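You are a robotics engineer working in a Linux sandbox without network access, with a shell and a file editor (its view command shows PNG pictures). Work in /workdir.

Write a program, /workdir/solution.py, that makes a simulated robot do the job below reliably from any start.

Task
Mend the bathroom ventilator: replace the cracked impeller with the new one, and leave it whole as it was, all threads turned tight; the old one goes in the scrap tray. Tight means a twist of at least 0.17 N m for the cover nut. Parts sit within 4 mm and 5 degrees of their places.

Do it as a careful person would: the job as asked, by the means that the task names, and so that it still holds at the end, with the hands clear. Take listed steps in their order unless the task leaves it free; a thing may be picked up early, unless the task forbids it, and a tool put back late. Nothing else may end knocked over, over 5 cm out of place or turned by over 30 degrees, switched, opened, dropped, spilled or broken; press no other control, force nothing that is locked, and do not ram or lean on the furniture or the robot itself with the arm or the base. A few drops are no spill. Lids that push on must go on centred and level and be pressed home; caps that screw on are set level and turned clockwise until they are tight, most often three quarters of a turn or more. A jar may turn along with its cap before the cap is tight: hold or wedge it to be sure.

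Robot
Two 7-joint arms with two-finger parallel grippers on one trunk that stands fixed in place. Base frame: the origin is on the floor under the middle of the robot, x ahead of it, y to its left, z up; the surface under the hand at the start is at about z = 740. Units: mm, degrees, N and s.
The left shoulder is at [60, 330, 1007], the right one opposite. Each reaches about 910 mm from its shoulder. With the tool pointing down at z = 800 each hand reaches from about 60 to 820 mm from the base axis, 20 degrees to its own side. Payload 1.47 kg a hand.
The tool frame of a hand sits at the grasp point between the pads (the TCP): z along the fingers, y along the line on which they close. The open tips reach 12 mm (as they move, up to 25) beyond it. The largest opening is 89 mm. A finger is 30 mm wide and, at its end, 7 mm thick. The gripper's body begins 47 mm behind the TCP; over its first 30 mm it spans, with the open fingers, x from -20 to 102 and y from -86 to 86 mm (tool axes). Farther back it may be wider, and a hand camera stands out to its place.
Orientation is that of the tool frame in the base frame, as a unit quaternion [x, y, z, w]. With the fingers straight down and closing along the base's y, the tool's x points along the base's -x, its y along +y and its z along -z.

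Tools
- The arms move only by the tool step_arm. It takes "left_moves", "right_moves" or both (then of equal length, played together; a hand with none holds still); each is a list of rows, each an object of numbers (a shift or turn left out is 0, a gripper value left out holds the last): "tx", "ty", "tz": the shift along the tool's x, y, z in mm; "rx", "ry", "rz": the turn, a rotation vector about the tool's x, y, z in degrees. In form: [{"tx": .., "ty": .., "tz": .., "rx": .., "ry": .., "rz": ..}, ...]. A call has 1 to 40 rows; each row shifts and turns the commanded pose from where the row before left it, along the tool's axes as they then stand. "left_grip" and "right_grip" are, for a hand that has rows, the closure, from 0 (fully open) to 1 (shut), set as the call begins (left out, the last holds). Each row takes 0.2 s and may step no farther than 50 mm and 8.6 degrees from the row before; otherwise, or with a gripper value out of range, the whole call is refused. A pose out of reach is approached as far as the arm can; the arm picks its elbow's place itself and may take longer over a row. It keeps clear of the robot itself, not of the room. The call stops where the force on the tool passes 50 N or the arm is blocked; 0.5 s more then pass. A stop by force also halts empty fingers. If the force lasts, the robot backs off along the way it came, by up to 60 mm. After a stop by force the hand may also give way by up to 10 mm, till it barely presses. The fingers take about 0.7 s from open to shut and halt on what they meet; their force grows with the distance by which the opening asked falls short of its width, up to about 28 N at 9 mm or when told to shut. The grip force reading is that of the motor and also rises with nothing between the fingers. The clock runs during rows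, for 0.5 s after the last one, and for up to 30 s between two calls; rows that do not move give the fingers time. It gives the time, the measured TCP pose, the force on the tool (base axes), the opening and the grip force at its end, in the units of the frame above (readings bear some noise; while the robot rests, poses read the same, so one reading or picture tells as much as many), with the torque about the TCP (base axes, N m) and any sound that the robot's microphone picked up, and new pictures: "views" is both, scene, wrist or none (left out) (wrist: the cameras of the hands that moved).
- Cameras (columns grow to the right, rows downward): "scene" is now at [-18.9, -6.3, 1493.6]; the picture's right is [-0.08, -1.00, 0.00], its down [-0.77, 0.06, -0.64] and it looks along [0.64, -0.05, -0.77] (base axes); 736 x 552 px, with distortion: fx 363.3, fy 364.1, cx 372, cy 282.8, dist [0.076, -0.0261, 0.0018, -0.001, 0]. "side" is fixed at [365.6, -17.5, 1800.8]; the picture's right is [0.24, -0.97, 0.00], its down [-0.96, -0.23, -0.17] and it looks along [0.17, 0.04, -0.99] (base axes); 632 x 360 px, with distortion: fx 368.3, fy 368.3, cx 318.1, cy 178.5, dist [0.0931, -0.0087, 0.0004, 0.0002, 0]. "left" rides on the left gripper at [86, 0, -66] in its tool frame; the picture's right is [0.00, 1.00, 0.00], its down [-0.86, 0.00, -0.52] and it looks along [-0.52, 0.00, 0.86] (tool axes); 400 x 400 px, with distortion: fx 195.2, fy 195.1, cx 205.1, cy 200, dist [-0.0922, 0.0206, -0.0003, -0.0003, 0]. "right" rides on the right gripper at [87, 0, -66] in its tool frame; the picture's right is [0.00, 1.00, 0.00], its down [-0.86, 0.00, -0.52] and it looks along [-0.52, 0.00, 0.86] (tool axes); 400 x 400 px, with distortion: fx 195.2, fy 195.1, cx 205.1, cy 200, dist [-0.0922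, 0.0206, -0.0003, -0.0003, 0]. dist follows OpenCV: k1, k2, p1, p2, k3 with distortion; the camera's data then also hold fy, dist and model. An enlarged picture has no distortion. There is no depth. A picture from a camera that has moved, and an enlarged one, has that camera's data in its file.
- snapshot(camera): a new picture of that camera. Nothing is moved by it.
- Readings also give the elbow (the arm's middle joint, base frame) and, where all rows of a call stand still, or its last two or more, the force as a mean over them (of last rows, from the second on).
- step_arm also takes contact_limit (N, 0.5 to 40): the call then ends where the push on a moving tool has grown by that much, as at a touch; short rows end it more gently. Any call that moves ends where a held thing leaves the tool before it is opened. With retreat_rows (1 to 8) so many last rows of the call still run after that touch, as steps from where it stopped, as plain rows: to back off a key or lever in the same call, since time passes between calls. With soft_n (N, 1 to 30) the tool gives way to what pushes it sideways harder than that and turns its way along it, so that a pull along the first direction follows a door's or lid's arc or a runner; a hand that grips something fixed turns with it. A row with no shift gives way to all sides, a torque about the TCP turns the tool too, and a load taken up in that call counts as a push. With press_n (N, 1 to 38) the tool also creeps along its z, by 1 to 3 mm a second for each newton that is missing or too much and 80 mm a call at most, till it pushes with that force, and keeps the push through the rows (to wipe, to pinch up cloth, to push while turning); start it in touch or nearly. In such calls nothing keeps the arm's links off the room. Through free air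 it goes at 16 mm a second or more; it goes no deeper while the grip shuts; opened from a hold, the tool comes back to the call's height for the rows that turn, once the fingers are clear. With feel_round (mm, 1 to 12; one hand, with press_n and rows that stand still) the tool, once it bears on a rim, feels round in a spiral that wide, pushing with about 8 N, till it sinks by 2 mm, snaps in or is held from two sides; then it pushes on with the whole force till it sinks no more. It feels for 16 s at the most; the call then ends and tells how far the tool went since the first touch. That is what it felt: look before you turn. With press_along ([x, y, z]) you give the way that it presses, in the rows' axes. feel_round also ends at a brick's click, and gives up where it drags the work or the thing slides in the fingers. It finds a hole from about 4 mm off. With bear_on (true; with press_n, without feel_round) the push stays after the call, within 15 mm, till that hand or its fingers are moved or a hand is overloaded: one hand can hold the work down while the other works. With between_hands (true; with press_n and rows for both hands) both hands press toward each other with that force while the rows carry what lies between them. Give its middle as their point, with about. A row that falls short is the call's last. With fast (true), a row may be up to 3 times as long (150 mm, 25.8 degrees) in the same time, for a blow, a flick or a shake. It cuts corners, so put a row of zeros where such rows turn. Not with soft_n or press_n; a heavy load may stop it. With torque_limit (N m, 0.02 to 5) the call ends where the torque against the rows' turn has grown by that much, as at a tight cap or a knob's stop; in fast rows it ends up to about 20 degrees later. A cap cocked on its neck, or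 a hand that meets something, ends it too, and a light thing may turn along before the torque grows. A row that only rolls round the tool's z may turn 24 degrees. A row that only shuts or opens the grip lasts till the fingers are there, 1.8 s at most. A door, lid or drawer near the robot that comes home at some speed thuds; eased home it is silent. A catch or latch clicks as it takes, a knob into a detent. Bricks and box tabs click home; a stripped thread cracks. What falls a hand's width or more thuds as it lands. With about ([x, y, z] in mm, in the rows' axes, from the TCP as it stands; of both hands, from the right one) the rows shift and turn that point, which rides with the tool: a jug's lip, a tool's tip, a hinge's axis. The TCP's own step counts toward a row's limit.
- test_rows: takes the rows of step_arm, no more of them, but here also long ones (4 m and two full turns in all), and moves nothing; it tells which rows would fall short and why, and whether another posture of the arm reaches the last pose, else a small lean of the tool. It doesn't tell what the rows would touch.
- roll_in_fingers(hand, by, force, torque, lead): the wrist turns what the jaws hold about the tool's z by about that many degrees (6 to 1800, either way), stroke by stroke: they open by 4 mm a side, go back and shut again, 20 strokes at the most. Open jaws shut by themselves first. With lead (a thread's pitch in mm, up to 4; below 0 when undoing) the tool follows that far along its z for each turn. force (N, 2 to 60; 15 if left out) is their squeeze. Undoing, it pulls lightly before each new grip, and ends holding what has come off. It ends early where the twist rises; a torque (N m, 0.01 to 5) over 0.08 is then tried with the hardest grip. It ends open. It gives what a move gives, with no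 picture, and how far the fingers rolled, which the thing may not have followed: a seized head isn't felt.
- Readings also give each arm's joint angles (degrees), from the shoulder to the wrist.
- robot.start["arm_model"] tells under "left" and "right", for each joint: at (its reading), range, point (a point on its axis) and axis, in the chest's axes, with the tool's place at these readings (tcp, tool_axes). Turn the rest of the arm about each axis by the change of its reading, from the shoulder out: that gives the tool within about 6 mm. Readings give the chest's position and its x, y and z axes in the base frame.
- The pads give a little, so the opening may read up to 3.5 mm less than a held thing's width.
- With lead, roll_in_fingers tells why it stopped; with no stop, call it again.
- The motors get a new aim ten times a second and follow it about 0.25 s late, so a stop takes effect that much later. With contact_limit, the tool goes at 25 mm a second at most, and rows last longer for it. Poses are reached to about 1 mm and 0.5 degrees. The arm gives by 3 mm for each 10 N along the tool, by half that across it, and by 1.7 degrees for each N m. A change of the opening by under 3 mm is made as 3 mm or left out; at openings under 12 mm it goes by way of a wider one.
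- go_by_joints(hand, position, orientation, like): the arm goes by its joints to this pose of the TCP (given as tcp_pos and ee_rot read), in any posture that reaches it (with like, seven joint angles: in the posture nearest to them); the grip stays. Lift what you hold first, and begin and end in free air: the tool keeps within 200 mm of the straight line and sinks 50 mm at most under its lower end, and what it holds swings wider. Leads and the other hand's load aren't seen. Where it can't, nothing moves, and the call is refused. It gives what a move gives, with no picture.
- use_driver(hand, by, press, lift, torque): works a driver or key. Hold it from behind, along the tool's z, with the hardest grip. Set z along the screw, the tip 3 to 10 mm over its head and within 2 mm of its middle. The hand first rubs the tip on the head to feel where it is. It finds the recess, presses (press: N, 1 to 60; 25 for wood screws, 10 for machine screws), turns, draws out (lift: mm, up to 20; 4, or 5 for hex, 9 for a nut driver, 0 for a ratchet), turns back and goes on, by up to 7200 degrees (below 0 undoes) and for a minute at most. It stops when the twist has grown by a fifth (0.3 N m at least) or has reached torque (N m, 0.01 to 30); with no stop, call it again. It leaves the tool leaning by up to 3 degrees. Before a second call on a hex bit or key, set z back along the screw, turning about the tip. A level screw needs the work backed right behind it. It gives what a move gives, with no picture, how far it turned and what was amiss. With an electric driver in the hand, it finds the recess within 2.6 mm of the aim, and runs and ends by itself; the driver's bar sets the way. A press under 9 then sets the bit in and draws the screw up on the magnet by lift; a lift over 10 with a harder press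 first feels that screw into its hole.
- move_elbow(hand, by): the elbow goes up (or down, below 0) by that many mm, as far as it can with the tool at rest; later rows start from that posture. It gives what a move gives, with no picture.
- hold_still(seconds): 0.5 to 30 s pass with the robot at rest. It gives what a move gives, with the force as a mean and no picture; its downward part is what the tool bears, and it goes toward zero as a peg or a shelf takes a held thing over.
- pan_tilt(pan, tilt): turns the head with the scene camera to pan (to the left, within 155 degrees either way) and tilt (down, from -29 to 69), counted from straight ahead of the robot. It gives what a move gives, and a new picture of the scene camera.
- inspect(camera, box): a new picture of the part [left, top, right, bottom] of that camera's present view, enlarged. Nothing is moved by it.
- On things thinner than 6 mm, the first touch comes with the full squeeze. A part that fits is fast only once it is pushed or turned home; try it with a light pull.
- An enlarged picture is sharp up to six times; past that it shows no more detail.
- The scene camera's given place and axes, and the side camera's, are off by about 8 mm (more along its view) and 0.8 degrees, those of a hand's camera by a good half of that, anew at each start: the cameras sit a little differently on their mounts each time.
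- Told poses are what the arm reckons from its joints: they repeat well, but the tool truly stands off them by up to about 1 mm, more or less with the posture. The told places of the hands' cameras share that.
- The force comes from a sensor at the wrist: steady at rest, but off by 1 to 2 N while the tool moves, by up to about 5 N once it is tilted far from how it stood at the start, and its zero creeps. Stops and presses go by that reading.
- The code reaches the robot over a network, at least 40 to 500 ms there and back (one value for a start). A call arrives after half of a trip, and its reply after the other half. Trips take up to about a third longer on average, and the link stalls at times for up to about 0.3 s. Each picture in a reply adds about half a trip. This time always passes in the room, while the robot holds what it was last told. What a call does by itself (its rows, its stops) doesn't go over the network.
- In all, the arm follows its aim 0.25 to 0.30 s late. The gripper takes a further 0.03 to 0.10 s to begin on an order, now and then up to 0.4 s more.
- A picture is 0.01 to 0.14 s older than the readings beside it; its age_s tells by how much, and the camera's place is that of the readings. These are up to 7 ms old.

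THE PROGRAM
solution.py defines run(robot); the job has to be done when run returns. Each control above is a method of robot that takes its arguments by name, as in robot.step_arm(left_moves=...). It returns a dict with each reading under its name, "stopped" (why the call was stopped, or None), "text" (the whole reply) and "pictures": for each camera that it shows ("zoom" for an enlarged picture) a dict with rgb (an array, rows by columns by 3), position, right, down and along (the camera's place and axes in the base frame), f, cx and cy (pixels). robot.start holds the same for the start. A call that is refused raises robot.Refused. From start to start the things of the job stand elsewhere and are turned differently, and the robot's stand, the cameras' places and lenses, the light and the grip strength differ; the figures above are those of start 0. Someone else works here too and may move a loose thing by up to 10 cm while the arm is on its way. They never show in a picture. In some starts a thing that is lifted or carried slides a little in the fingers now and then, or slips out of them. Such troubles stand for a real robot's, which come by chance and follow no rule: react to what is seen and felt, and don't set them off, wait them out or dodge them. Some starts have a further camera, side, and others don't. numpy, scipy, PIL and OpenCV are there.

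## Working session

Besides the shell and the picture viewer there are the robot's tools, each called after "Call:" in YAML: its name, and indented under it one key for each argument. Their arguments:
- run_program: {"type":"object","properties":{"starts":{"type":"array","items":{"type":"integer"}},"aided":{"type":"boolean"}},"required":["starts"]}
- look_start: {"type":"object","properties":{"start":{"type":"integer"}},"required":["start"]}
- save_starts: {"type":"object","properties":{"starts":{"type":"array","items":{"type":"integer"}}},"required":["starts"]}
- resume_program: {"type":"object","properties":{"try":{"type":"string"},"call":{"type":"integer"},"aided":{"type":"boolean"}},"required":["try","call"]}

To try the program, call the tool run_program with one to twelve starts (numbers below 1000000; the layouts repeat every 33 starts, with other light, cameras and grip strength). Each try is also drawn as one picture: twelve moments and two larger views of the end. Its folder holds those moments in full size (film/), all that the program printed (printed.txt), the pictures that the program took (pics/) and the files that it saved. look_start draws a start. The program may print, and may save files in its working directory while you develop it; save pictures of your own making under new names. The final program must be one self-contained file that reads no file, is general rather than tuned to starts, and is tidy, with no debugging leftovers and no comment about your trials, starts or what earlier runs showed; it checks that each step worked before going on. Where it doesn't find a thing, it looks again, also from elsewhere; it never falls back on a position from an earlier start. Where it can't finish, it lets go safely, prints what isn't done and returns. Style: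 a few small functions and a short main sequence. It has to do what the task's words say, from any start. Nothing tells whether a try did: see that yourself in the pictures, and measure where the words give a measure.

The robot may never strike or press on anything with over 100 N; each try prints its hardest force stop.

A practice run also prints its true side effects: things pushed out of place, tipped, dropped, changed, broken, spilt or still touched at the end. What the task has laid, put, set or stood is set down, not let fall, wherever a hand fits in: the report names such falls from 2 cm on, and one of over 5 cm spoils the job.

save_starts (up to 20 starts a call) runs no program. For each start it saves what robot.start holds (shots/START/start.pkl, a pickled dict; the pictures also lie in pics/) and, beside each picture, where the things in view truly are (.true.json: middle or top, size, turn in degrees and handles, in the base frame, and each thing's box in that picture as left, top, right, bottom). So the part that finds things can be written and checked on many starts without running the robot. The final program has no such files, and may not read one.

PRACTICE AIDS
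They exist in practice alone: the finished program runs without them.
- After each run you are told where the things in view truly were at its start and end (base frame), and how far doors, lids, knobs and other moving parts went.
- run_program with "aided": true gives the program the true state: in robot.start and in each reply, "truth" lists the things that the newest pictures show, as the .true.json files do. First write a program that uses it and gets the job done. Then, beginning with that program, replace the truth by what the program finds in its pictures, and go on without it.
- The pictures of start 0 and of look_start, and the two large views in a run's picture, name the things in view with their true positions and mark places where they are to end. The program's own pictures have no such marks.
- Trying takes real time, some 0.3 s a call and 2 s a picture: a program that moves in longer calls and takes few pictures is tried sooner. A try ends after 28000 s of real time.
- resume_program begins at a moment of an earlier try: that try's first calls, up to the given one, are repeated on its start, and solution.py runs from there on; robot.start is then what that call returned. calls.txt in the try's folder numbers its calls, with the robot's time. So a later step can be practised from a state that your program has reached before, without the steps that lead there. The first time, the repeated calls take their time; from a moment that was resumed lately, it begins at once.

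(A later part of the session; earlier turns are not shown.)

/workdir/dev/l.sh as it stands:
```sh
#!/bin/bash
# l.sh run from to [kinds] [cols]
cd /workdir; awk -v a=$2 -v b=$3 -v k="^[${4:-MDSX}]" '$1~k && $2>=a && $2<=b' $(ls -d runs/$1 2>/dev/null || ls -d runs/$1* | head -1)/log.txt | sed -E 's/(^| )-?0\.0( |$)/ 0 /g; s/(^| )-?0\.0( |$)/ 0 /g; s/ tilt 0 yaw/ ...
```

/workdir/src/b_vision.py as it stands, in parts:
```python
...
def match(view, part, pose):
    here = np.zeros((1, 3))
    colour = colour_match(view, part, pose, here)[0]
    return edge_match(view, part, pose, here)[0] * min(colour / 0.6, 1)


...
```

```bash
cd /workdir; for r in 021_start16 021_start9 024_start1 024_start17 024_start7; do n=$(grep "^S.*put_on.*filter" runs/$r/log.txt | cut -d' ' -f2); dev/l.sh $r $((n-9)) $n MD 200 | sed -E 's/\|T [^|]*//' | grep -E "^D|feel" ; done
```

```text
D 301 housing 0.95 649.3 156.0 749.0 0.7 0 0 |d 0.1 0.4 0 0.1 0 0 |free 0.1 -0.1 -0.5 0 0.1 0 |true 649 149 807 yaw -90.0 err 0.3 7.0 -28.0
D 303 inlet ring 0.82 650.8 156.8 848.8 -89.5 -0.4 -0.3 |d 0.2 0.4 -1.7 0 -0.2 -0.3 |free 0 0 0 0 0 0 |true 650 155 858 yaw -89.0 err 0.8 1.7 -0.2
305l feel_into @ 650.2 156.3 804.3 -89.4 0.1 -0.2 |e 0.9 0.3 3.3 0 |F 0 0.5 0.6 |w 17.3 r21 force   
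D 308 inlet ring 0.90 649.6 155.7 805.0 -89.3 0 0 |d 0.2 -0.3 0 0 0 0 |free 0.5 0.3 -0.7 0 0.2 -0.1 |true 650 154 814 yaw -89.0 err -0.4 1.7 0
D 283 housing 0.95 607.5 60.3 749.0 0.8 0 0 |d 0.1 0.2 0 0 0 0 |free 0.1 -0.1 -0.1 0 0.2 -0.1 |true 607 53 807 yaw -89.0 err 0.5 7.3 -28.0
D 285 inlet ring 0.83 608.0 60.9 849.9 -88.9 0.2 0 |d 0.3 0.4 0 0 0 0 |free 0.3 0.1 -0.4 0 0.3 0.2 |true 608 59 858 yaw -89.0 err 0 1.9 0.9
287l feel_into @ 607.5 59.9 806.2 -89.4 -0.1 0.1 |e 0 -0.4 5.2 -0.1 |F 0 0.1 0.8 |w 17.3 r21 force   
D 290 inlet ring 0.91 607.7 59.8 805.0 -89.2 0 0 |d 0.1 -0.5 0 0 0 0 |free 0.1 0.1 -0.3 0 0.1 0 |true 607 58 814 yaw -89.0 err 0.7 1.8 0
D 281 housing 0.97 626.1 99.4 749.0 0 0 0 |d 0.6 0.8 0 0 0 0 |free 0 0.1 0.2 0 0.1 0.1 |true 626 93 807 yaw -90.0 err 0.1 6.4 -28.0
D 283 inlet ring 0.77 626.9 99.9 849.1 -89.9 0 -0.2 |d 0.4 0.5 0 0 0 0 |free -0.5 -0.3 0.5 0 -0.2 -0.3 |true 627 99 858 yaw -89.0 err -0.1 0.9 0.1
285l feel_into @ 626.7 99.5 805.4 -89.9 0 0.3 |e 0.6 0.1 4.4 0.1 |F -0.2 -0.1 0 |w 17.2 r21 force   
D 288 inlet ring 0.89 626.6 99.2 805.0 -90.0 0 0 |d 0.5 -0.2 0 0 0 0 |free -0.1 -0.1 0.3 0 0 0.1 |true 626 98 814 yaw -89.0 err 0.6 1.2 0
D 260 housing 0.96 644.5 140.8 749.0 0.3 0 0 |d 0.4 0.5 0 0 0 0 |free 0.1 0.2 0.3 0 0.2 0.1 |true 644 135 807 yaw -90.0 err 0.5 5.8 -28.0
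D 262 inlet ring 0.76 644.3 140.2 850.5 -89.7 -0.2 0.1 |d -0.9 -0.3 0 0 0 0 |free 0.7 0.4 -0.6 0 -0.4 0.1 |true 645 140 858 tilt 1 yaw -89.0 err -0.7 0.2 1.5
264l feel_into @ 644.2 140.7 806.1 -89.7 -0.1 0.1 |e -0.2 -0.1 5.1 0 |F 0 0.1 1.3 |w 17.3 r21 force   
D 267 inlet ring 0.87 644.9 141.2 805.0 -89.7 0 0 |d 0.5 0.4 0 0 0 0 |free -0.1 -0.1 0.2 0 0 0.1 |true 645 141 814 yaw -89.0 err -0.1 0.2 0
D 284 housing 0.94 649.4 156.5 749.0 0.1 0 0 |d 0.5 0.5 0 0 0 0 |free 0.2 -0.1 -0.2 0 0.3 -0.1 |true 650 151 807 yaw -90.0 err -0.6 5.5 -28.0
D 286 inlet ring 0.80 648.1 156.6 849.0 -89.9 -0.3 0 |d 0 -0.2 0 0 0 0 |free 0.1 0 0 0 0.1 -0.1 |true 649 157 857 yaw -88.0 err -0.9 -0.5 1.0
288l feel_into @ 649.4 156.9 806.0 -89.9 -0.3 0 |e 0 0.4 5.0 0 |F 0.4 0 0.2 |w 17.2 r21 force   
D 291 inlet ring 0.89 649.6 157.4 805.0 -89.9 0 0 |d 0.2 0.9 0 0 0 0 |free -0.1 -0.1 0.2 0 0.1 0 |true 650 158 814 yaw -88.0 err -0.4 -0.6 0
```

```bash
cd /workdir; n=$(grep "^S.*put_on.*new" runs/024_start17/log.txt | cut -d' ' -f2); dev/l.sh 024_start17 $((n-1)) $((n+16)) MDS 170 | sed -E 's/\|T [^|]*//; s/\|F [^|]*//'; python3 - <<'E'
import glob,re,numpy as np,collections
G=collections.defaultdict(list);R={'nut':12.5,'cover':75,'filter':51,'ring':56,'cap':11,'impeller':45}
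for f in sorted(glob.glob('/workdir/runs/02[14]*/log.txt')):
    on=False
    for l in open(f):
        if 'feel_into' in l: on=True
        elif 'travel' in l: on=False
        elif on and l[0]=='D':
            name=re.match(r'D \d+ ([a-z ]+?) -?\d',l)[1].split()[-1];d=np.array(l.split('|d ')[1].split('|')[0].split(),float)
            G[name].append('%.1f+%.1f'%(np.linalg.norm(d[:3]),np.radians(np.linalg.norm(d[4:]))*R[name]));on=False
for k in G: print(k,*G[k])
E
```

```text
D 202 scrap tray 0.98 554.1 -201.4 742.4 0.5 -7.3 0.8 |d -0.9 0.4 -6.6 0.1 -7.3 0.8 |free 0 0 0 0 0 0 |true 555 -200 762 yaw -90.0 err 0.7 -1.5 -6.8
D 203 cracked impeller 0.96 554.9 -202.1 753.0 -47.4 0 0 |d 0 -0.2 0 0 0 0 |free -0.1 -0.2 1.3 0 0.4 -0.4 |true 557 -202 766 yaw 178.0 err -2.1 -0.1 0
S 203 put_on ['new impeller'] real 580
204l travel @ 445.2 89.6 798.3 45.1 0 0.1 |e -0.3 0.3 -0.7 0.1 |w 46.1 
D 205 new impeller 0.00 445.4 89.2 749.0 45.0 0 0 |d 0 0 0 0 0 0 |free  |true 365 83 753 yaw 35.0 err 80.4 6.2 9.0
206l travel @ 445.2 89.6 798.3 45.1 0 0.1 |e -0.3 0.3 -166.7 227.1 |w 46.1 
207l travel @ 444.8 89.8 981.4 -182.2 -0.3 0.2 |e -0.6 0.6 1.4 -0.2 |w 46.1 
D 208 new impeller 0.58 364.4 84.2 771.0 45.0 0 0 |d -81.1 -5.0 0 0 0 0 |free 1.9 -1.1 -28.9 0 -0.5 -0.1 |true 365 83 753 yaw 35.0 err -0.6 1.2 31.0
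D 208 new impeller 0.96 366.1 83.0 742.1 45.0 -0.9 -0.1 |d -79.3 -6.3 -6.9 0 -0.9 -0.1 |free -0.2 -0.1 -0.1 0 -0.5 0 |true 365 83 753 yaw 35.0 err 1.3 0.1 2.1
D 208 new impeller 0.96 366.4 83.2 740.0 45.0 0 0 |d -79.0 -6.0 0 0 0 0 |free 0 -0.2 1.5 0 -0.5 -0.3 |true 365 83 753 yaw 35.0 err 1.4 0.2 0
209l travel @ 365.6 84.1 791.2 45.0 -0.1 0.4 |e -0.8 0.9 1.2 0 |w 46.1 
D 210 new impeller 0.84 366.3 82.5 740.5 45.0 -0.2 0.1 |d -0.1 -0.7 9.5 0 -0.2 0.1 |free 0 0 0 0 0 0 |true 365 83 753 yaw 35.0 err 1.3 -0.5 0.5
D 210 new impeller 0.82 366.2 82.3 740.0 45.0 0 0 |d -0.2 -0.9 0 0 0 0 |free 0.1 0.2 0.5 0 -0.2 0.1 |true 365 83 753 yaw 35.0 err 1.2 -0.7 0
D 210 new impeller 0.84 366.3 82.5 740.5 45.0 -0.2 0.1 |d -0.1 -0.7 -8.5 0 -0.2 0.1 |free 0 0 0 0 0 0 |true 365 83 753 yaw 35.0 err 1.3 -0.5 0.5
211l travel @ 366.3 83.0 790.3 44.9 0.3 0 |e 0 0.6 -0.2 -0.1 |w 46.1 
D 212 new impeller 0.83 366.5 82.6 740.5 45.0 0 0 |d 0.2 0.1 0 0 0 0 |free -0.1 0 -0.1 0 -0.1 0.2 |true 365 83 753 yaw 35.0 err 1.5 -0.4 0.5
213l travel @ 366.1 82.4 770.5 44.9 -0.2 -0.2 |e -0.4 -0.2 0 -0.1 |w 46.1 
214l lower @ 367.3 81.6 740.5 44.9 -0.2 -0.3 |e 0.8 -1.0 0 -0.1 |w 46.1 
215l grasp @ 366.4 83.4 740.8 45.2 0.2 0.2 |e -0.1 0.8 0.3 0.2 |w 29.5 
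216l lift @ 366.1 83.0 766.1 45.3 0.2 0.2 |e -0.4 0.4 0.6 0.3 |w 29.5 
217l lift @ 366.8 82.9 883.4 44.7 0 0.3 |e 0.3 0.3 -0.6 -0.3 |w 29.3 
218l travel @ 604.7 102.6 899.7 45.5 -0.1 -0.3 |e -0.6 1.0 0.7 0.2 |w 29.3 
D 219 housing 0.96 644.2 140.4 749.0 0.3 0 0 |d 0.3 -0.3 0 0 0 0 |free -0.3 0 0.3 0 -0.4 0 |true 644 135 807 yaw -90.0 err 0.2 5.4 -28.0
impeller 0.3+0.0 0.7+0.0 0.7+0.0 0.8+0.0 0.6+0.0 0.6+0.0
cap 0.3+0.0 0.3+0.0 0.8+0.0 0.4+0.0 0.9+0.0 0.5+0.0
ring 0.4+0.0 0.5+0.0 0.5+0.0 2.3+1.7 0.6+0.0 0.9+0.0
filter 1.8+0.0 1.3+0.0 0.8+0.0 3.8+1.5 2.5+1.3 1.2+0.0 1.6+0.0
cover 0.7+0.0 0.5+0.0 0.6+0.0 1.1+0.0 0.7+0.0 0.9+0.0
nut 1.2+0.0 0.8+0.0 1.0+0.0 0.7+0.0 0.2+0.0 1.5+0.0 1.2+0.0 0.9+0.0 0.8+0.0 0.9+0.0 1.0+0.0
```

```bash
cd /workdir; for r in 024_start16 024_start7; do dev/l.sh $r 0 999 MS 220 | grep -E "tighten" | sed -E 's/\|e [^|]*//' | awk '/^S/{c=0;print;next} ++c>=6'; done
```

```text
S 386 tighten ['near cover nut'] real 804
M 410 716 l tighten @ 590.2 217.9 847.7 -167.4 -0.1 -0.1 |F 2.7 0.9 0.4 |T 0.02 |w 25.0 
M 413 725 l tighten @ 589.6 217.7 846.6 -166.2 0.2 -0.3 |F 0 0.4 1.2 |T -0.18 |w 24.0 r13 torque grew by the amount asked; the com 
M 416 732 l tighten @ 589.6 217.3 846.7 113.3 0.4 0 |F 0.1 -0.1 0.2 |T 0.27 |w 23.7 
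M 419 738 l tighten @ 589.8 217.6 847.2 113.1 -0.3 0.1 |F -3.2 -2.2 1.1 |T 0.27 |w 23.7 
M 422 741 l tighten @ 589.7 217.6 847.0 142.3 -0.1 0 |F -0.6 0.2 0.5 |T -0.05 |w 24.3 r2 torque grew by the amount asked; the comm 
S 425 tighten ['far cover nut'] real 918
M 449 805 l tighten @ 708.1 101.0 847.0 -174.7 -0.1 0 |F -1.6 2.3 0.2 |T -0.03 |w 23.7 
M 452 814 l tighten @ 707.7 100.5 846.9 -171.3 0 -0.1 |F -0.8 1.1 1.3 |T -0.15 |w 25.0 r13 torque grew by the amount asked; the com 
M 455 821 l tighten @ 708.2 100.9 847.3 120.4 0 0 |F 0.8 0.9 0 |T -0.16 |w 24.0 r6 torque grew by the amount asked; the comm 
S 355 tighten ['near cover nut'] real 811
M 379 729 l tighten @ 589.8 215.2 847.5 -167.6 0.1 0 |F -0.2 -0.3 4.1 |T 0.03 |w 24.4 
M 382 738 l tighten @ 589.4 215.2 846.4 -163.6 0 0 |F 0 -0.2 1.2 |T -0.09 |w 24.4 r13 torque grew by the amount asked; the com 
M 385 745 l tighten @ 589.4 215.9 846.7 113.1 0.1 0.1 |F -1.3 -2.2 0.8 |T 0.06 |w 24.4 
M 388 750 l tighten @ 589.6 215.8 847.2 139.0 0.5 -0.1 |F 0.1 0.2 1.0 |T -0.29 |w 23.5 r3 torque grew by the amount asked; the comm 
S 391 tighten ['far cover nut'] real 931
M 417 821 l tighten @ 708.1 97.9 847.7 -174.7 -0.1 0.2 |F 1.3 -2.8 1.0 |T 0.02 |w 24.0 
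M 420 830 l tighten @ 708.0 98.0 846.6 -171.2 0.1 0 |F 0.4 0.2 1.7 |T -0.08 |w 24.4 r13 torque grew by the amount asked; the com 
M 423 837 l tighten @ 708.0 98.6 846.6 118.3 0 -0.2 |F 0.8 -0.3 0.9 |T -0.22 |w 23.5 r6 torque grew by the amount asked; the comm 
```

```bash
cd /workdir && wc -l src/*.py && cat src/a_geometry.py src/c_hand.py
```

```text
  144 src/a_geometry.py
  160 src/b_vision.py
  149 src/c_hand.py
  472 src/d_job.py
  925 total
"""Replaces the cracked impeller of a bathroom ventilator.

The left hand does the work and finds each part by fitting its outline to pictures
of the hand's camera. The right hand holds the housing down while the cap is pulled.
A pose is [x, y, z, turn, lean, cant] in mm and degrees: of a part's foot, or of the
fingertips, with x towards the hand's camera and z up the fingers.
"""
from dataclasses import dataclass, replace

import cv2
import numpy as np
from numpy.linalg import inv, norm
from scipy.optimize import least_squares
from scipy.spatial.transform import Rotation

UP, TURN, LEAN = np.eye(6)[2:5]
TABLE, BOARD = 740, 749


class Trouble(Exception):
    """A step did not work."""


# ---------------------------------------------------------------- geometry

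def wrap(angle, period=360):
    return (angle + period / 2) % period - period / 2


def frame(x=0, y=0, z=0, turn=0, lean=0, cant=0):
    matrix = np.eye(4)
    matrix[:3, :3] = Rotation.from_euler("ZYX", [turn, -lean, cant], degrees=True).as_matrix()
    matrix[:3, 3] = x, y, z
    return matrix


def pose_of(matrix):
    turn, pitch, cant = Rotation.from_matrix(matrix[:3, :3]).as_euler("ZYX", degrees=True)
    return np.array([*matrix[:3, 3], turn, -pitch, cant])


def upright(x, y, z, turn=0):
    return np.array([x, y, z, turn, 0, 0], float)


def apply(matrix, points):
    return points @ matrix[:3, :3].T + matrix[:3, 3]


def bearing(start, end):
    return np.degrees(np.arctan2(end[1] - start[1], end[0] - start[0]))


def grid(*axes):
    return np.stack(np.meshgrid(*axes), -1).reshape(-1, len(axes)).astype(float)


# ---------------------------------------------------------------- parts

NEAR, FAR = 1, -1


def circle(radius, z, half=0, count=40):
    """Edge points: place, direction, and the half (as seen from the camera) that shows."""
    angle = np.arange(count) * 2 * np.pi / count
    cos, sin, one = np.cos(angle), np.sin(angle), np.ones(count)
    return np.c_[radius * cos, radius * sin, z * one, -sin, cos, 0 * one, half * one]


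def lines(xs, ys, z, direction):
    points = grid(xs, ys, [z])
    return np.c_[points, np.tile([*direction, 0, 0], (len(points), 1))]


def square(half, z):
    along = np.linspace(8 - half, half - 8, 22)
    return np.r_[lines(along, [-half, half], z, (1, 0)), lines([-half, half], along, z, (0, 1))]


@dataclass(eq=False)
class Part:
    name: str
    radius: float
    height: float
    edges: np.ndarray
    face: np.ndarray          # points that show the part's colour
    colour: tuple             # hue, its spread, least and most saturation, least and most value
    width: float = 0          # between the fingers
    grip: tuple = (0, 0, 0)   # where the fingertips go
    seat: tuple = (0, 0, 0)   # its pose in the housing
    proud: float = 0          # how far above its seat it stands when merely set on
    period: int = 0           # the turn after which it looks the same; 0 if it is round
    plain: float = 0.5        # the least match at which it counts as seen
    underside: np.ndarray = None   # the edges that show from below, if it is apt to tumble
    pose: np.ndarray = None
    astray: bool = True       # it has to be searched for
    tipped: int = 0           # quarter turns from upright

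    def tip(self, quarters):
        if self.underside is not None:
            self.tipped, self.period = quarters, 360 * (quarters % 2)

    def middle(self):
        return self.radius if self.tipped % 2 else self.height / 2

    def body(self, pose):
        """The frame of its edges when it stands or lies at the pose."""
        tumble = frame(z=self.middle(), lean=90 * self.tipped) @ frame(z=-self.height / 2)
        return frame(*pose) @ tumble


BRASS, RED = (48, 20, 0.3, 1, 0.1, 1), (2, 14, 0.3, 1, 0.06, 1)
GREEN, BLUE = (135, 40, 0.2, 1, 0.08, 1), (216, 18, 0.2, 1, 0.08, 1)
WHITE, GREY = (0, 180, 0, 0.27, 0.4, 1), (0, 180, 0, 0.35, 0.1, 1)
BLACK, GLARE = (0, 180, 0, 0.4, 0, 0.5), (0, 180, 0, 1, 0.86, 1)

NUT = Part("cover nut", 12.5, 16,
           np.r_[circle(12.1, 16, count=61), circle(3.2, 16), circle(12.1, 4.3, NEAR)],
           circle(8, 16), BRASS, 24.5, (0, 0, 2.5), proud=6, plain=0.37,
           underside=np.r_[circle(12.1, 5, count=61), circle(7, 0), circle(7, 5, NEAR),
                           circle(3.2, 0), circle(12.1, 16, NEAR)])
COVER = Part("cover", 75, 54,
             np.r_[square(75, 38), circle(17, 38, NEAR),
                   lines(range(-40, 41, 8), [-53.2, -21.8, 21.8, 53.2], 38, (1, 0)),
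                   lines([-46, 46], np.linspace(-50, 50, 9), 38, (0, 1))],
             square(62, 38), WHITE, 34, (0, 0, 40), (0, 0, 60, -90), period=180)
FILTER = Part("dust filter", 51, 20,
              np.r_[circle(50.8, 6.5, FAR), circle(45.1, 6.5), circle(10, 20, FAR),
                    circle(10, 6.5, NEAR)],
              circle(48, 6.5), GREEN, 20, (0, 0, 8.5), (0, 0, 70, -90))
RING = Part("inlet ring", 56, 18,
            np.r_[circle(56, 18), circle(52, 18, FAR), circle(41, 14), circle(41, 0, FAR),
                  circle(56, 0, NEAR)],
            circle(46, 14), BLACK, 17.5, (0, -47.2, 6), (0, 0, 56, -90))
CAP = Part("spinner cap", 11, 17.5, np.r_[circle(8.2, 17.5), circle(11, 14), circle(11, 0, NEAR)],
           circle(5, 17.5), RED, 22, (0, 0, 3), (0, 0, 48, 45), proud=2,
           underside=np.r_[circle(11, 0), circle(3.2, 0), circle(11, 14, NEAR)])
NEW = Part("new impeller", 45, 26, np.r_[circle(15, 26, count=60), circle(3.4, 26, count=20)],
           np.r_[circle(10, 26), circle(28, 7)], BLUE, 30, (0, 0, 15), (0, 0, 22, 45))
OLD = replace(NEW, name="cracked impeller", colour=GREY)
HOUSING = Part("housing", 75, 60, square(75, 60), square(66, 60), WHITE, period=90)
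TRAY = Part("scrap tray", 65, 26, square(64.3, 26), square(58, 26), RED, period=90)


# ---------------------------------------------------------------- hands

TCP = frame(z=24, cant=180)
FULL_WIDTH = 88.8
CLEAR = BOARD + 135      # carrying height, over the studs
REACH = 700              # from the shoulder to the wrist, seen from above
WRIST = 247              # from the wrist to the fingertips
HOME, RIGHT_HOME = upright(420, 220, 1050, -160), upright(330, -280, 1000, 135)


class Hand:
    """One arm. Its poses are those of the part that it holds or is about to grasp."""

    def __init__(self, robot, side):
        self.robot, self.side, self.reply = robot, side, robot.start
        self.sign = 1 if side == "left" else -1
        self.shoulder = np.array([60, 330 * self.sign])
        self.mount = np.zeros(6)
        self.part = None
        self.shut = False
        self.heard = ""
        self.set_hold(np.eye(4))

    def read(self, name):
        return np.array(self.reply[f"{self.side}_{name}"])

    def tips(self):
        tool = frame(*self.read("tcp_pos"))
        tool[:3, :3] = Rotation.from_quat(self.read("ee_rot")).as_matrix()
        return tool @ inv(TCP)

    def pose(self):
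        pose = pose_of(self.tips() @ inv(self.hold))
        wrist = self.heading(pose) + self.sign * self.read("joint angles")[6]
        pose[3] = wrist + wrap(pose[3] - wrist)
        return pose

    def set_hold(self, hold):
        """Sets the fingertips' frame within the frame of the part."""
        self.hold = hold
        self.aim = self.pose()

    def heading(self, pose):
        return bearing(self.shoulder, pose)

    def overreach(self, pose):
        return norm(pose[:2] - self.shoulder) - REACH

    def rows(self, start, goal, step, turn_step):
        """The rows of step_arm that lead straight from one pose to another."""
        change = goal - start
        on_axis = np.allclose((frame(0, 0, 0, *start[3:]) @ self.hold)[:2, 2:], 0)
        if not (on_axis and np.allclose(change[[0, 1, 4, 5]], 0)):
            turn_step = min(turn_step, 8.5)
        count = int(max(norm(change[:3]) / step, abs(change[3:]).sum() / turn_step)) + 1
        tools = [frame(*pose) @ self.hold @ TCP for pose in np.linspace(start, goal, count + 1)]
        for before, after in zip(tools, tools[1:]):
            row = inv(before) @ after
            values = np.r_[row[:3, 3], Rotation.from_matrix(row[:3, :3]).as_rotvec(degrees=True)]
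            yield dict(zip(("tx", "ty", "tz", "rx", "ry", "rz"), values.round(5).tolist()))

    def move(self, *goals, step=36, turn_step=23.9, width=None, loaded=False, **options):
        """Goes through the goals; tells if it was stopped. Under load it goes on from its last aim."""
        if width is not None:
            options[f"{self.side}_grip"] = 1 - width / FULL_WIDTH
            self.shut = width == 0
        path = [self.aim if loaded else self.pose(), *goals]
        rows = [row for a, b in zip(path, goals) for row in self.rows(a, b, step, turn_step)]
        for first in range(0, len(rows), 40):
            self.reply = self.robot.step_arm(**{f"{self.side}_moves": rows[first:first + 40]}, **options)
            self.heard += "".join(line for line in self.reply["text"].splitlines() if "heard" in line)
            if self.reply["stopped"]:
                break
        self.aim = self.pose() if self.reply["stopped"] else goals[-1]
        if self.part and not self.grips(self.part):
            part, self.part = self.part, None
            part.pose, part.astray = self.aim, True
            raise Trouble(f"the {part.name} slipped out of the fingers")
        return bool(self.reply["stopped"])

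    def grips(self, part):
        return abs(self.read("gripper_width") - part.width) < 5

    def travel(self, goal, width=None):
        """Goes to the goal through free air."""
        goal, heading = np.array(goal), self.heading(goal)
        goal[3] = heading + wrap(goal[3] - heading)
        path = [goal]
        if norm((goal - self.aim)[[0, 1, 3, 4]]) > 15:
            path = [p + (CLEAR - p[2]) * UP for p in (self.aim, goal) if p[2] < CLEAR - 2] + path
        self.move(*path, width=width)
        if abs(self.pose() - goal).max() > 3 and not self.reply["stopped"]:
            self.move(goal)
        if abs(self.pose() - goal).max() > 4:
            raise Trouble(f"the {self.side} hand did not get to {goal[:3].round()}")

    def square_up(self):
        """Brings the elbow just inside the line from the shoulder to the hand."""
        like, heading = self.read("joint angles"), self.heading(self.aim)
        like[::2] = -self.sign * heading - 8, 8, 0, self.sign * (self.aim[3] - heading)
        self.reply = self.robot.go_by_joints(
            hand=self.side, position=self.read("tcp_pos").tolist(),
            orientation=self.read("ee_rot").tolist(), like=like.tolist())

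    def go_home(self):
        self.travel(pose_of(frame(*HOME) @ inv(self.hold)))
        self.square_up()

    def lower(self, goal, force=4):
        """Goes down to the goal gently; tells if it touched something."""
        return self.move(self.aim, goal, step=3.5, contact_limit=force)

    def release(self, rise):
        width, self.part = min(self.read("gripper_width") + 16, FULL_WIDTH), None
        self.move(self.aim, width=float(width), loaded=True)
        self.move(self.aim + 8 * UP, self.aim + rise * UP, loaded=True)

    def hidden(self, rear=-16):
        """Corners of the fingers (from x = rear on), their links and the palm."""
        half = self.read("gripper_width") / 2
        tip = 12.5 * ((half - 7) / 37.5) ** 2
        finger = np.r_[grid([rear, 17], [half, half + 11], [tip - 2]),
                       grid([rear, 18], [half, half + 18], [tip + 45])]
        link = np.r_[finger[-4:], grid([rear, 15], [half, half + 35], [70])]
        shapes = [finger, link, finger * [1, -1, 1], link * [1, -1, 1], grid([-20, 41], [-55, 55], [76])]
        return [apply(self.tips(), shape) for shape in shapes]

    def look(self, ignore=()):
        picture = self.robot.snapshot(camera=self.side)["pictures"][self.side]
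        held = [hull(self.part, self.pose())] if self.part else []
        return View(picture, self.mount, [*self.hidden(), *held, *ignore])

    def look_closely(self, part, pose):
        """An enlarged view of the part's expected place."""
        camera = View(self.robot.start["pictures"][self.side], self.mount)
        camera.place = self.tips() @ inv(Hand(self.robot, self.side).tips()) @ camera.place
        half = min((1.2 * part.edges[:, 0].max() + 25) / camera.pixel_size(pose), 200)
        middle = np.clip(camera.project(pose[:3] + [0, 0, part.height]), half, 400 - half)
        box = np.r_[middle - half, middle + half].round().astype(int).tolist()
        picture = self.robot.inspect(camera=self.side, box=box)["pictures"]["zoom"]
        return View(picture, self.mount, self.hidden(rear=6))


def hull(part, pose):
    outline = square if part.period else circle
    size = part.radius + 2
    return apply(frame(*pose), np.r_[outline(size, 0), outline(size, part.face[0, 2])][:, :3])
```

```bash
cd /workdir && cat src/b_vision.py
```

```text
# ---------------------------------------------------------------- vision

class View:
    """A picture with its camera's true place and a mask of what the hand hides."""

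    def __init__(self, picture, mount, hidden=()):
        self.told = np.eye(4)
        self.told[:3] = np.transpose([picture[k] for k in ("right", "down", "along", "position")])
        self.place = self.told @ frame(*mount)
        self.focus, self.centre = picture["f"], np.array([picture["cx"], picture["cy"]])
        self.distortion, self.enlarged = picture.get("dist", np.zeros(5)), "dist" not in picture
        self.rgb = cv2.GaussianBlur(np.float32(picture["rgb"]), (0, 0), 0.8)
        self.hsv = cv2.cvtColor(self.rgb / 255, cv2.COLOR_RGB2HSV)
        dy, dx = np.gradient(np.log(self.rgb + 25), axis=(0, 1))
        self.slopes = np.dstack([(a * b).mean(2) for a, b in ((dx, dx), (dx, dy), (dy, dy))])
        self.clear = np.ones(self.rgb.shape[:2], np.uint8)
        for corners in hidden:
            cv2.fillConvexPoly(self.clear, cv2.convexHull(np.int32(self.project(corners))), 0)

    def project(self, points):
        local = apply(inv(self.place), points)
        x, y = np.moveaxis(local[..., :2] / np.maximum(local[..., 2:], 1), -1, 0)
        k1, k2, p1, p2, k3 = self.distortion
        r = np.minimum(x * x + y * y, 4)
        k = 1 + r * (k1 + r * (k2 + r * k3)) + 2 * (p1 * y + p2 * x)
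        return np.stack([x * k + p2 * r, y * k + p1 * r], -1) * self.focus + self.centre

    def pixel_size(self, pose):
        return apply(inv(self.place), pose[:3])[2] / self.focus

    def outline(self, part, pose):
        """The part's edge points that face the camera, with their normals in the picture."""
        body = part.body(pose)
        eye = apply(inv(body), self.place[:3, 3])
        edges = part.underside if part.tipped and eye[2] < part.height else part.edges
        points, along, half = edges[:, :3], edges[:, 3:6], edges[:, 6]
        shows = half * ((eye - points) * points)[:, :2].sum(1) >= 0
        here, ahead = (self.project(apply(body, p[shows])) for p in (points, points + along))
        normals = (ahead - here)[:, ::-1] * [1, -1]
        return points[shows], normals / (norm(normals, axis=1, keepdims=True) + 1e-9)


def sample(image, pixels):
    """The image's values at an array of pixel places; 0 outside of it."""
    flat = np.float32(pixels).reshape(-1, 2)
    block = np.resize(flat, (len(flat) // 1024 + 1, 1024, 2))
    values = cv2.remap(image, block, None, cv2.INTER_LINEAR).reshape(-1, *image.shape[2:])
    return values[:len(flat)].reshape(pixels.shape[:-1] + image.shape[2:])


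def mean_where_clear(view, pixels, values):
    clear = sample(view.clear, pixels)
    return (values * clear).sum(-1) / np.maximum(clear.sum(-1), 0.45 * clear.shape[-1])


def colour_match(view, part, pose, shifts):
    """For each shift of the pose, the share of the part's face that has its colour."""
    pixels = view.project(apply(part.body(pose), part.face[::3, :3]) + shifts[:, None])
    hue, saturation, value = np.moveaxis(sample(view.hsv, pixels.round()), -1, 0)
    colours = [part.colour] + [GLARE] * (part.colour == BRASS and view.enlarged)
    return mean_where_clear(view, pixels, np.any(
        [(abs(wrap(hue - wanted)) <= spread) & (pale <= saturation) & (saturation <= deep)
         & (dark <= value) & (value <= bright + 0.01)
         for wanted, spread, pale, deep, dark, bright in colours], axis=0))


def edge_match(view, part, pose, shifts):
    """For each shift of the pose, how well edges run along the outline: 0 by chance, 1 at best."""
    points, normals = view.outline(part, pose)
    pixels = view.project(apply(part.body(pose), points) + shifts[:, None])
    xx, xy, yy = np.moveaxis(sample(view.slopes, pixels), -1, 0)
    nx, ny = normals.T
    along = ((xx - yy) * (nx * nx - ny * ny) + 4 * xy * nx * ny) / (xx + yy + 0.018 ** 2)
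    return mean_where_clear(view, pixels, along)


def match(view, part, pose):
    here = np.zeros((1, 3))
    colour = colour_match(view, part, pose, here)[0]
    return edge_match(view, part, pose, here)[0] * min(colour / 0.6, 1)


def edge_misfit(view, part, pose, reach):
    """Finds the edges within reach (pixels) of the outline; gives pose -> their distances from it."""
    points, normals = view.outline(part, pose)
    steps = np.linspace(-reach, reach, 41)
    across = view.project(apply(part.body(pose), points))[:, None] + normals[:, None] * steps[:, None]
    half = 0.75 * normals[:, None]
    contrast = norm(sample(view.rgb, across + half) - sample(view.rgb, across - half), axis=2)
    best = contrast.argmax(1)
    peak = np.maximum(contrast - 0.8 * contrast.max(1, keepdims=True), 1e-6)
    peak *= abs(steps - steps[best, None]) < 1.5
    found = (across * peak[..., None]).sum(1) / peak.sum(1, keepdims=True)
    good = (best % 40 > 0) & (contrast.max(1) > 5)
    good &= sample(view.clear, across + half).all(1) & sample(view.clear, across - half).all(1)
    points, found, normals = points[good], found[good], normals[good]
    return lambda trial: ((view.project(apply(part.body(trial), points)) - found) * normals).sum(1)


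def refine(view, part, pose, level=False):
    """Fits the pose to the edges; if level, its height and tilt are kept."""
    slack = np.array([30, 30, 5, 30 if part.period else 0.01, 8, 8], float)
    if level:
        slack[[2, 4, 5]] = 0.001
    start = pose
    for reach in (5, 4, 3, 2):
        misfit = edge_misfit(view, part, pose, reach)
        pose = start + least_squares(lambda d: np.r_[misfit(start + d), d / slack], pose - start,
                                     loss="cauchy", f_scale=reach / 5).x
    return pose


def detect(view, part, guess, span=12, swing=6):
    """The part's best pose within span (mm) and swing (degrees) of the guess, and its match."""
    extent = part.edges[:, 0].max()
    step = min(2.5 * max(view.pixel_size(guess), 0.1), extent / 5, 4)
    offsets = np.arange(-span, span + step, step)
    shifts = grid(offsets, offsets, [0])
    colour = colour_match(view, part, guess, shifts)
    shifts, colour = shifts[colour > 0.5], colour[colour > 0.5]
    if not len(shifts):
        return guess, 0
    turns = np.arange(-swing, swing, np.degrees(step / extent)) if part.period else [0]
    scores = np.array([edge_match(view, part, guess + turn * TURN, shifts) for turn in turns]) * colour
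    turn, shift = np.unravel_index(scores.argmax(), scores.shape)
    level = refine(view, part, guess + upright(*shifts[shift], turns[turn]), level=True)
    free = refine(view, part, refine(view, part, level))
    change = abs(free - level)
    plainly_off = change[2] > 3 or change[4:].max() > 50 / extent
    gain = match(view, part, free) - match(view, part, level)
    pose = free if change[2] < 25 and gain > (0 if plainly_off else 0.05) else level
    return pose, match(view, part, pose)


def recognise(view, part, guess):
    """A large part's pose near the guess if its whole outline shows there, else None."""
    for height in (0, 6, -6):
        pose, score = detect(view, part, guess + height * UP, 25)
        if score > 0.7:
            return pose
    return None


def calibrate(views, cover):
    """How the camera sits on its mount, and the cover's pose, from several views of the cover."""
    level = views[0][1]
    misfits = [edge_misfit(view, cover, pose, 2) for view, pose in views]

    def residuals(unknown):
        for view, _ in views:
            view.place = view.told @ frame(*unknown[:6])
        pose = upright(unknown[6], unknown[7], BOARD + cover.seat[2], unknown[8])
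        return np.concatenate([misfit(pose) for misfit in misfits] + [unknown[3:6]])

    fit = least_squares(residuals, np.r_[np.zeros(6), level[[0, 1, 3]]], loss="soft_l1", f_scale=0.3)
    if np.median(abs(fit.fun)) > 0.7:
        raise Trouble("the views of the cover do not agree")
    return fit.x[:6], upright(*fit.x[6:8], BOARD + cover.seat[2], fit.x[8])
```

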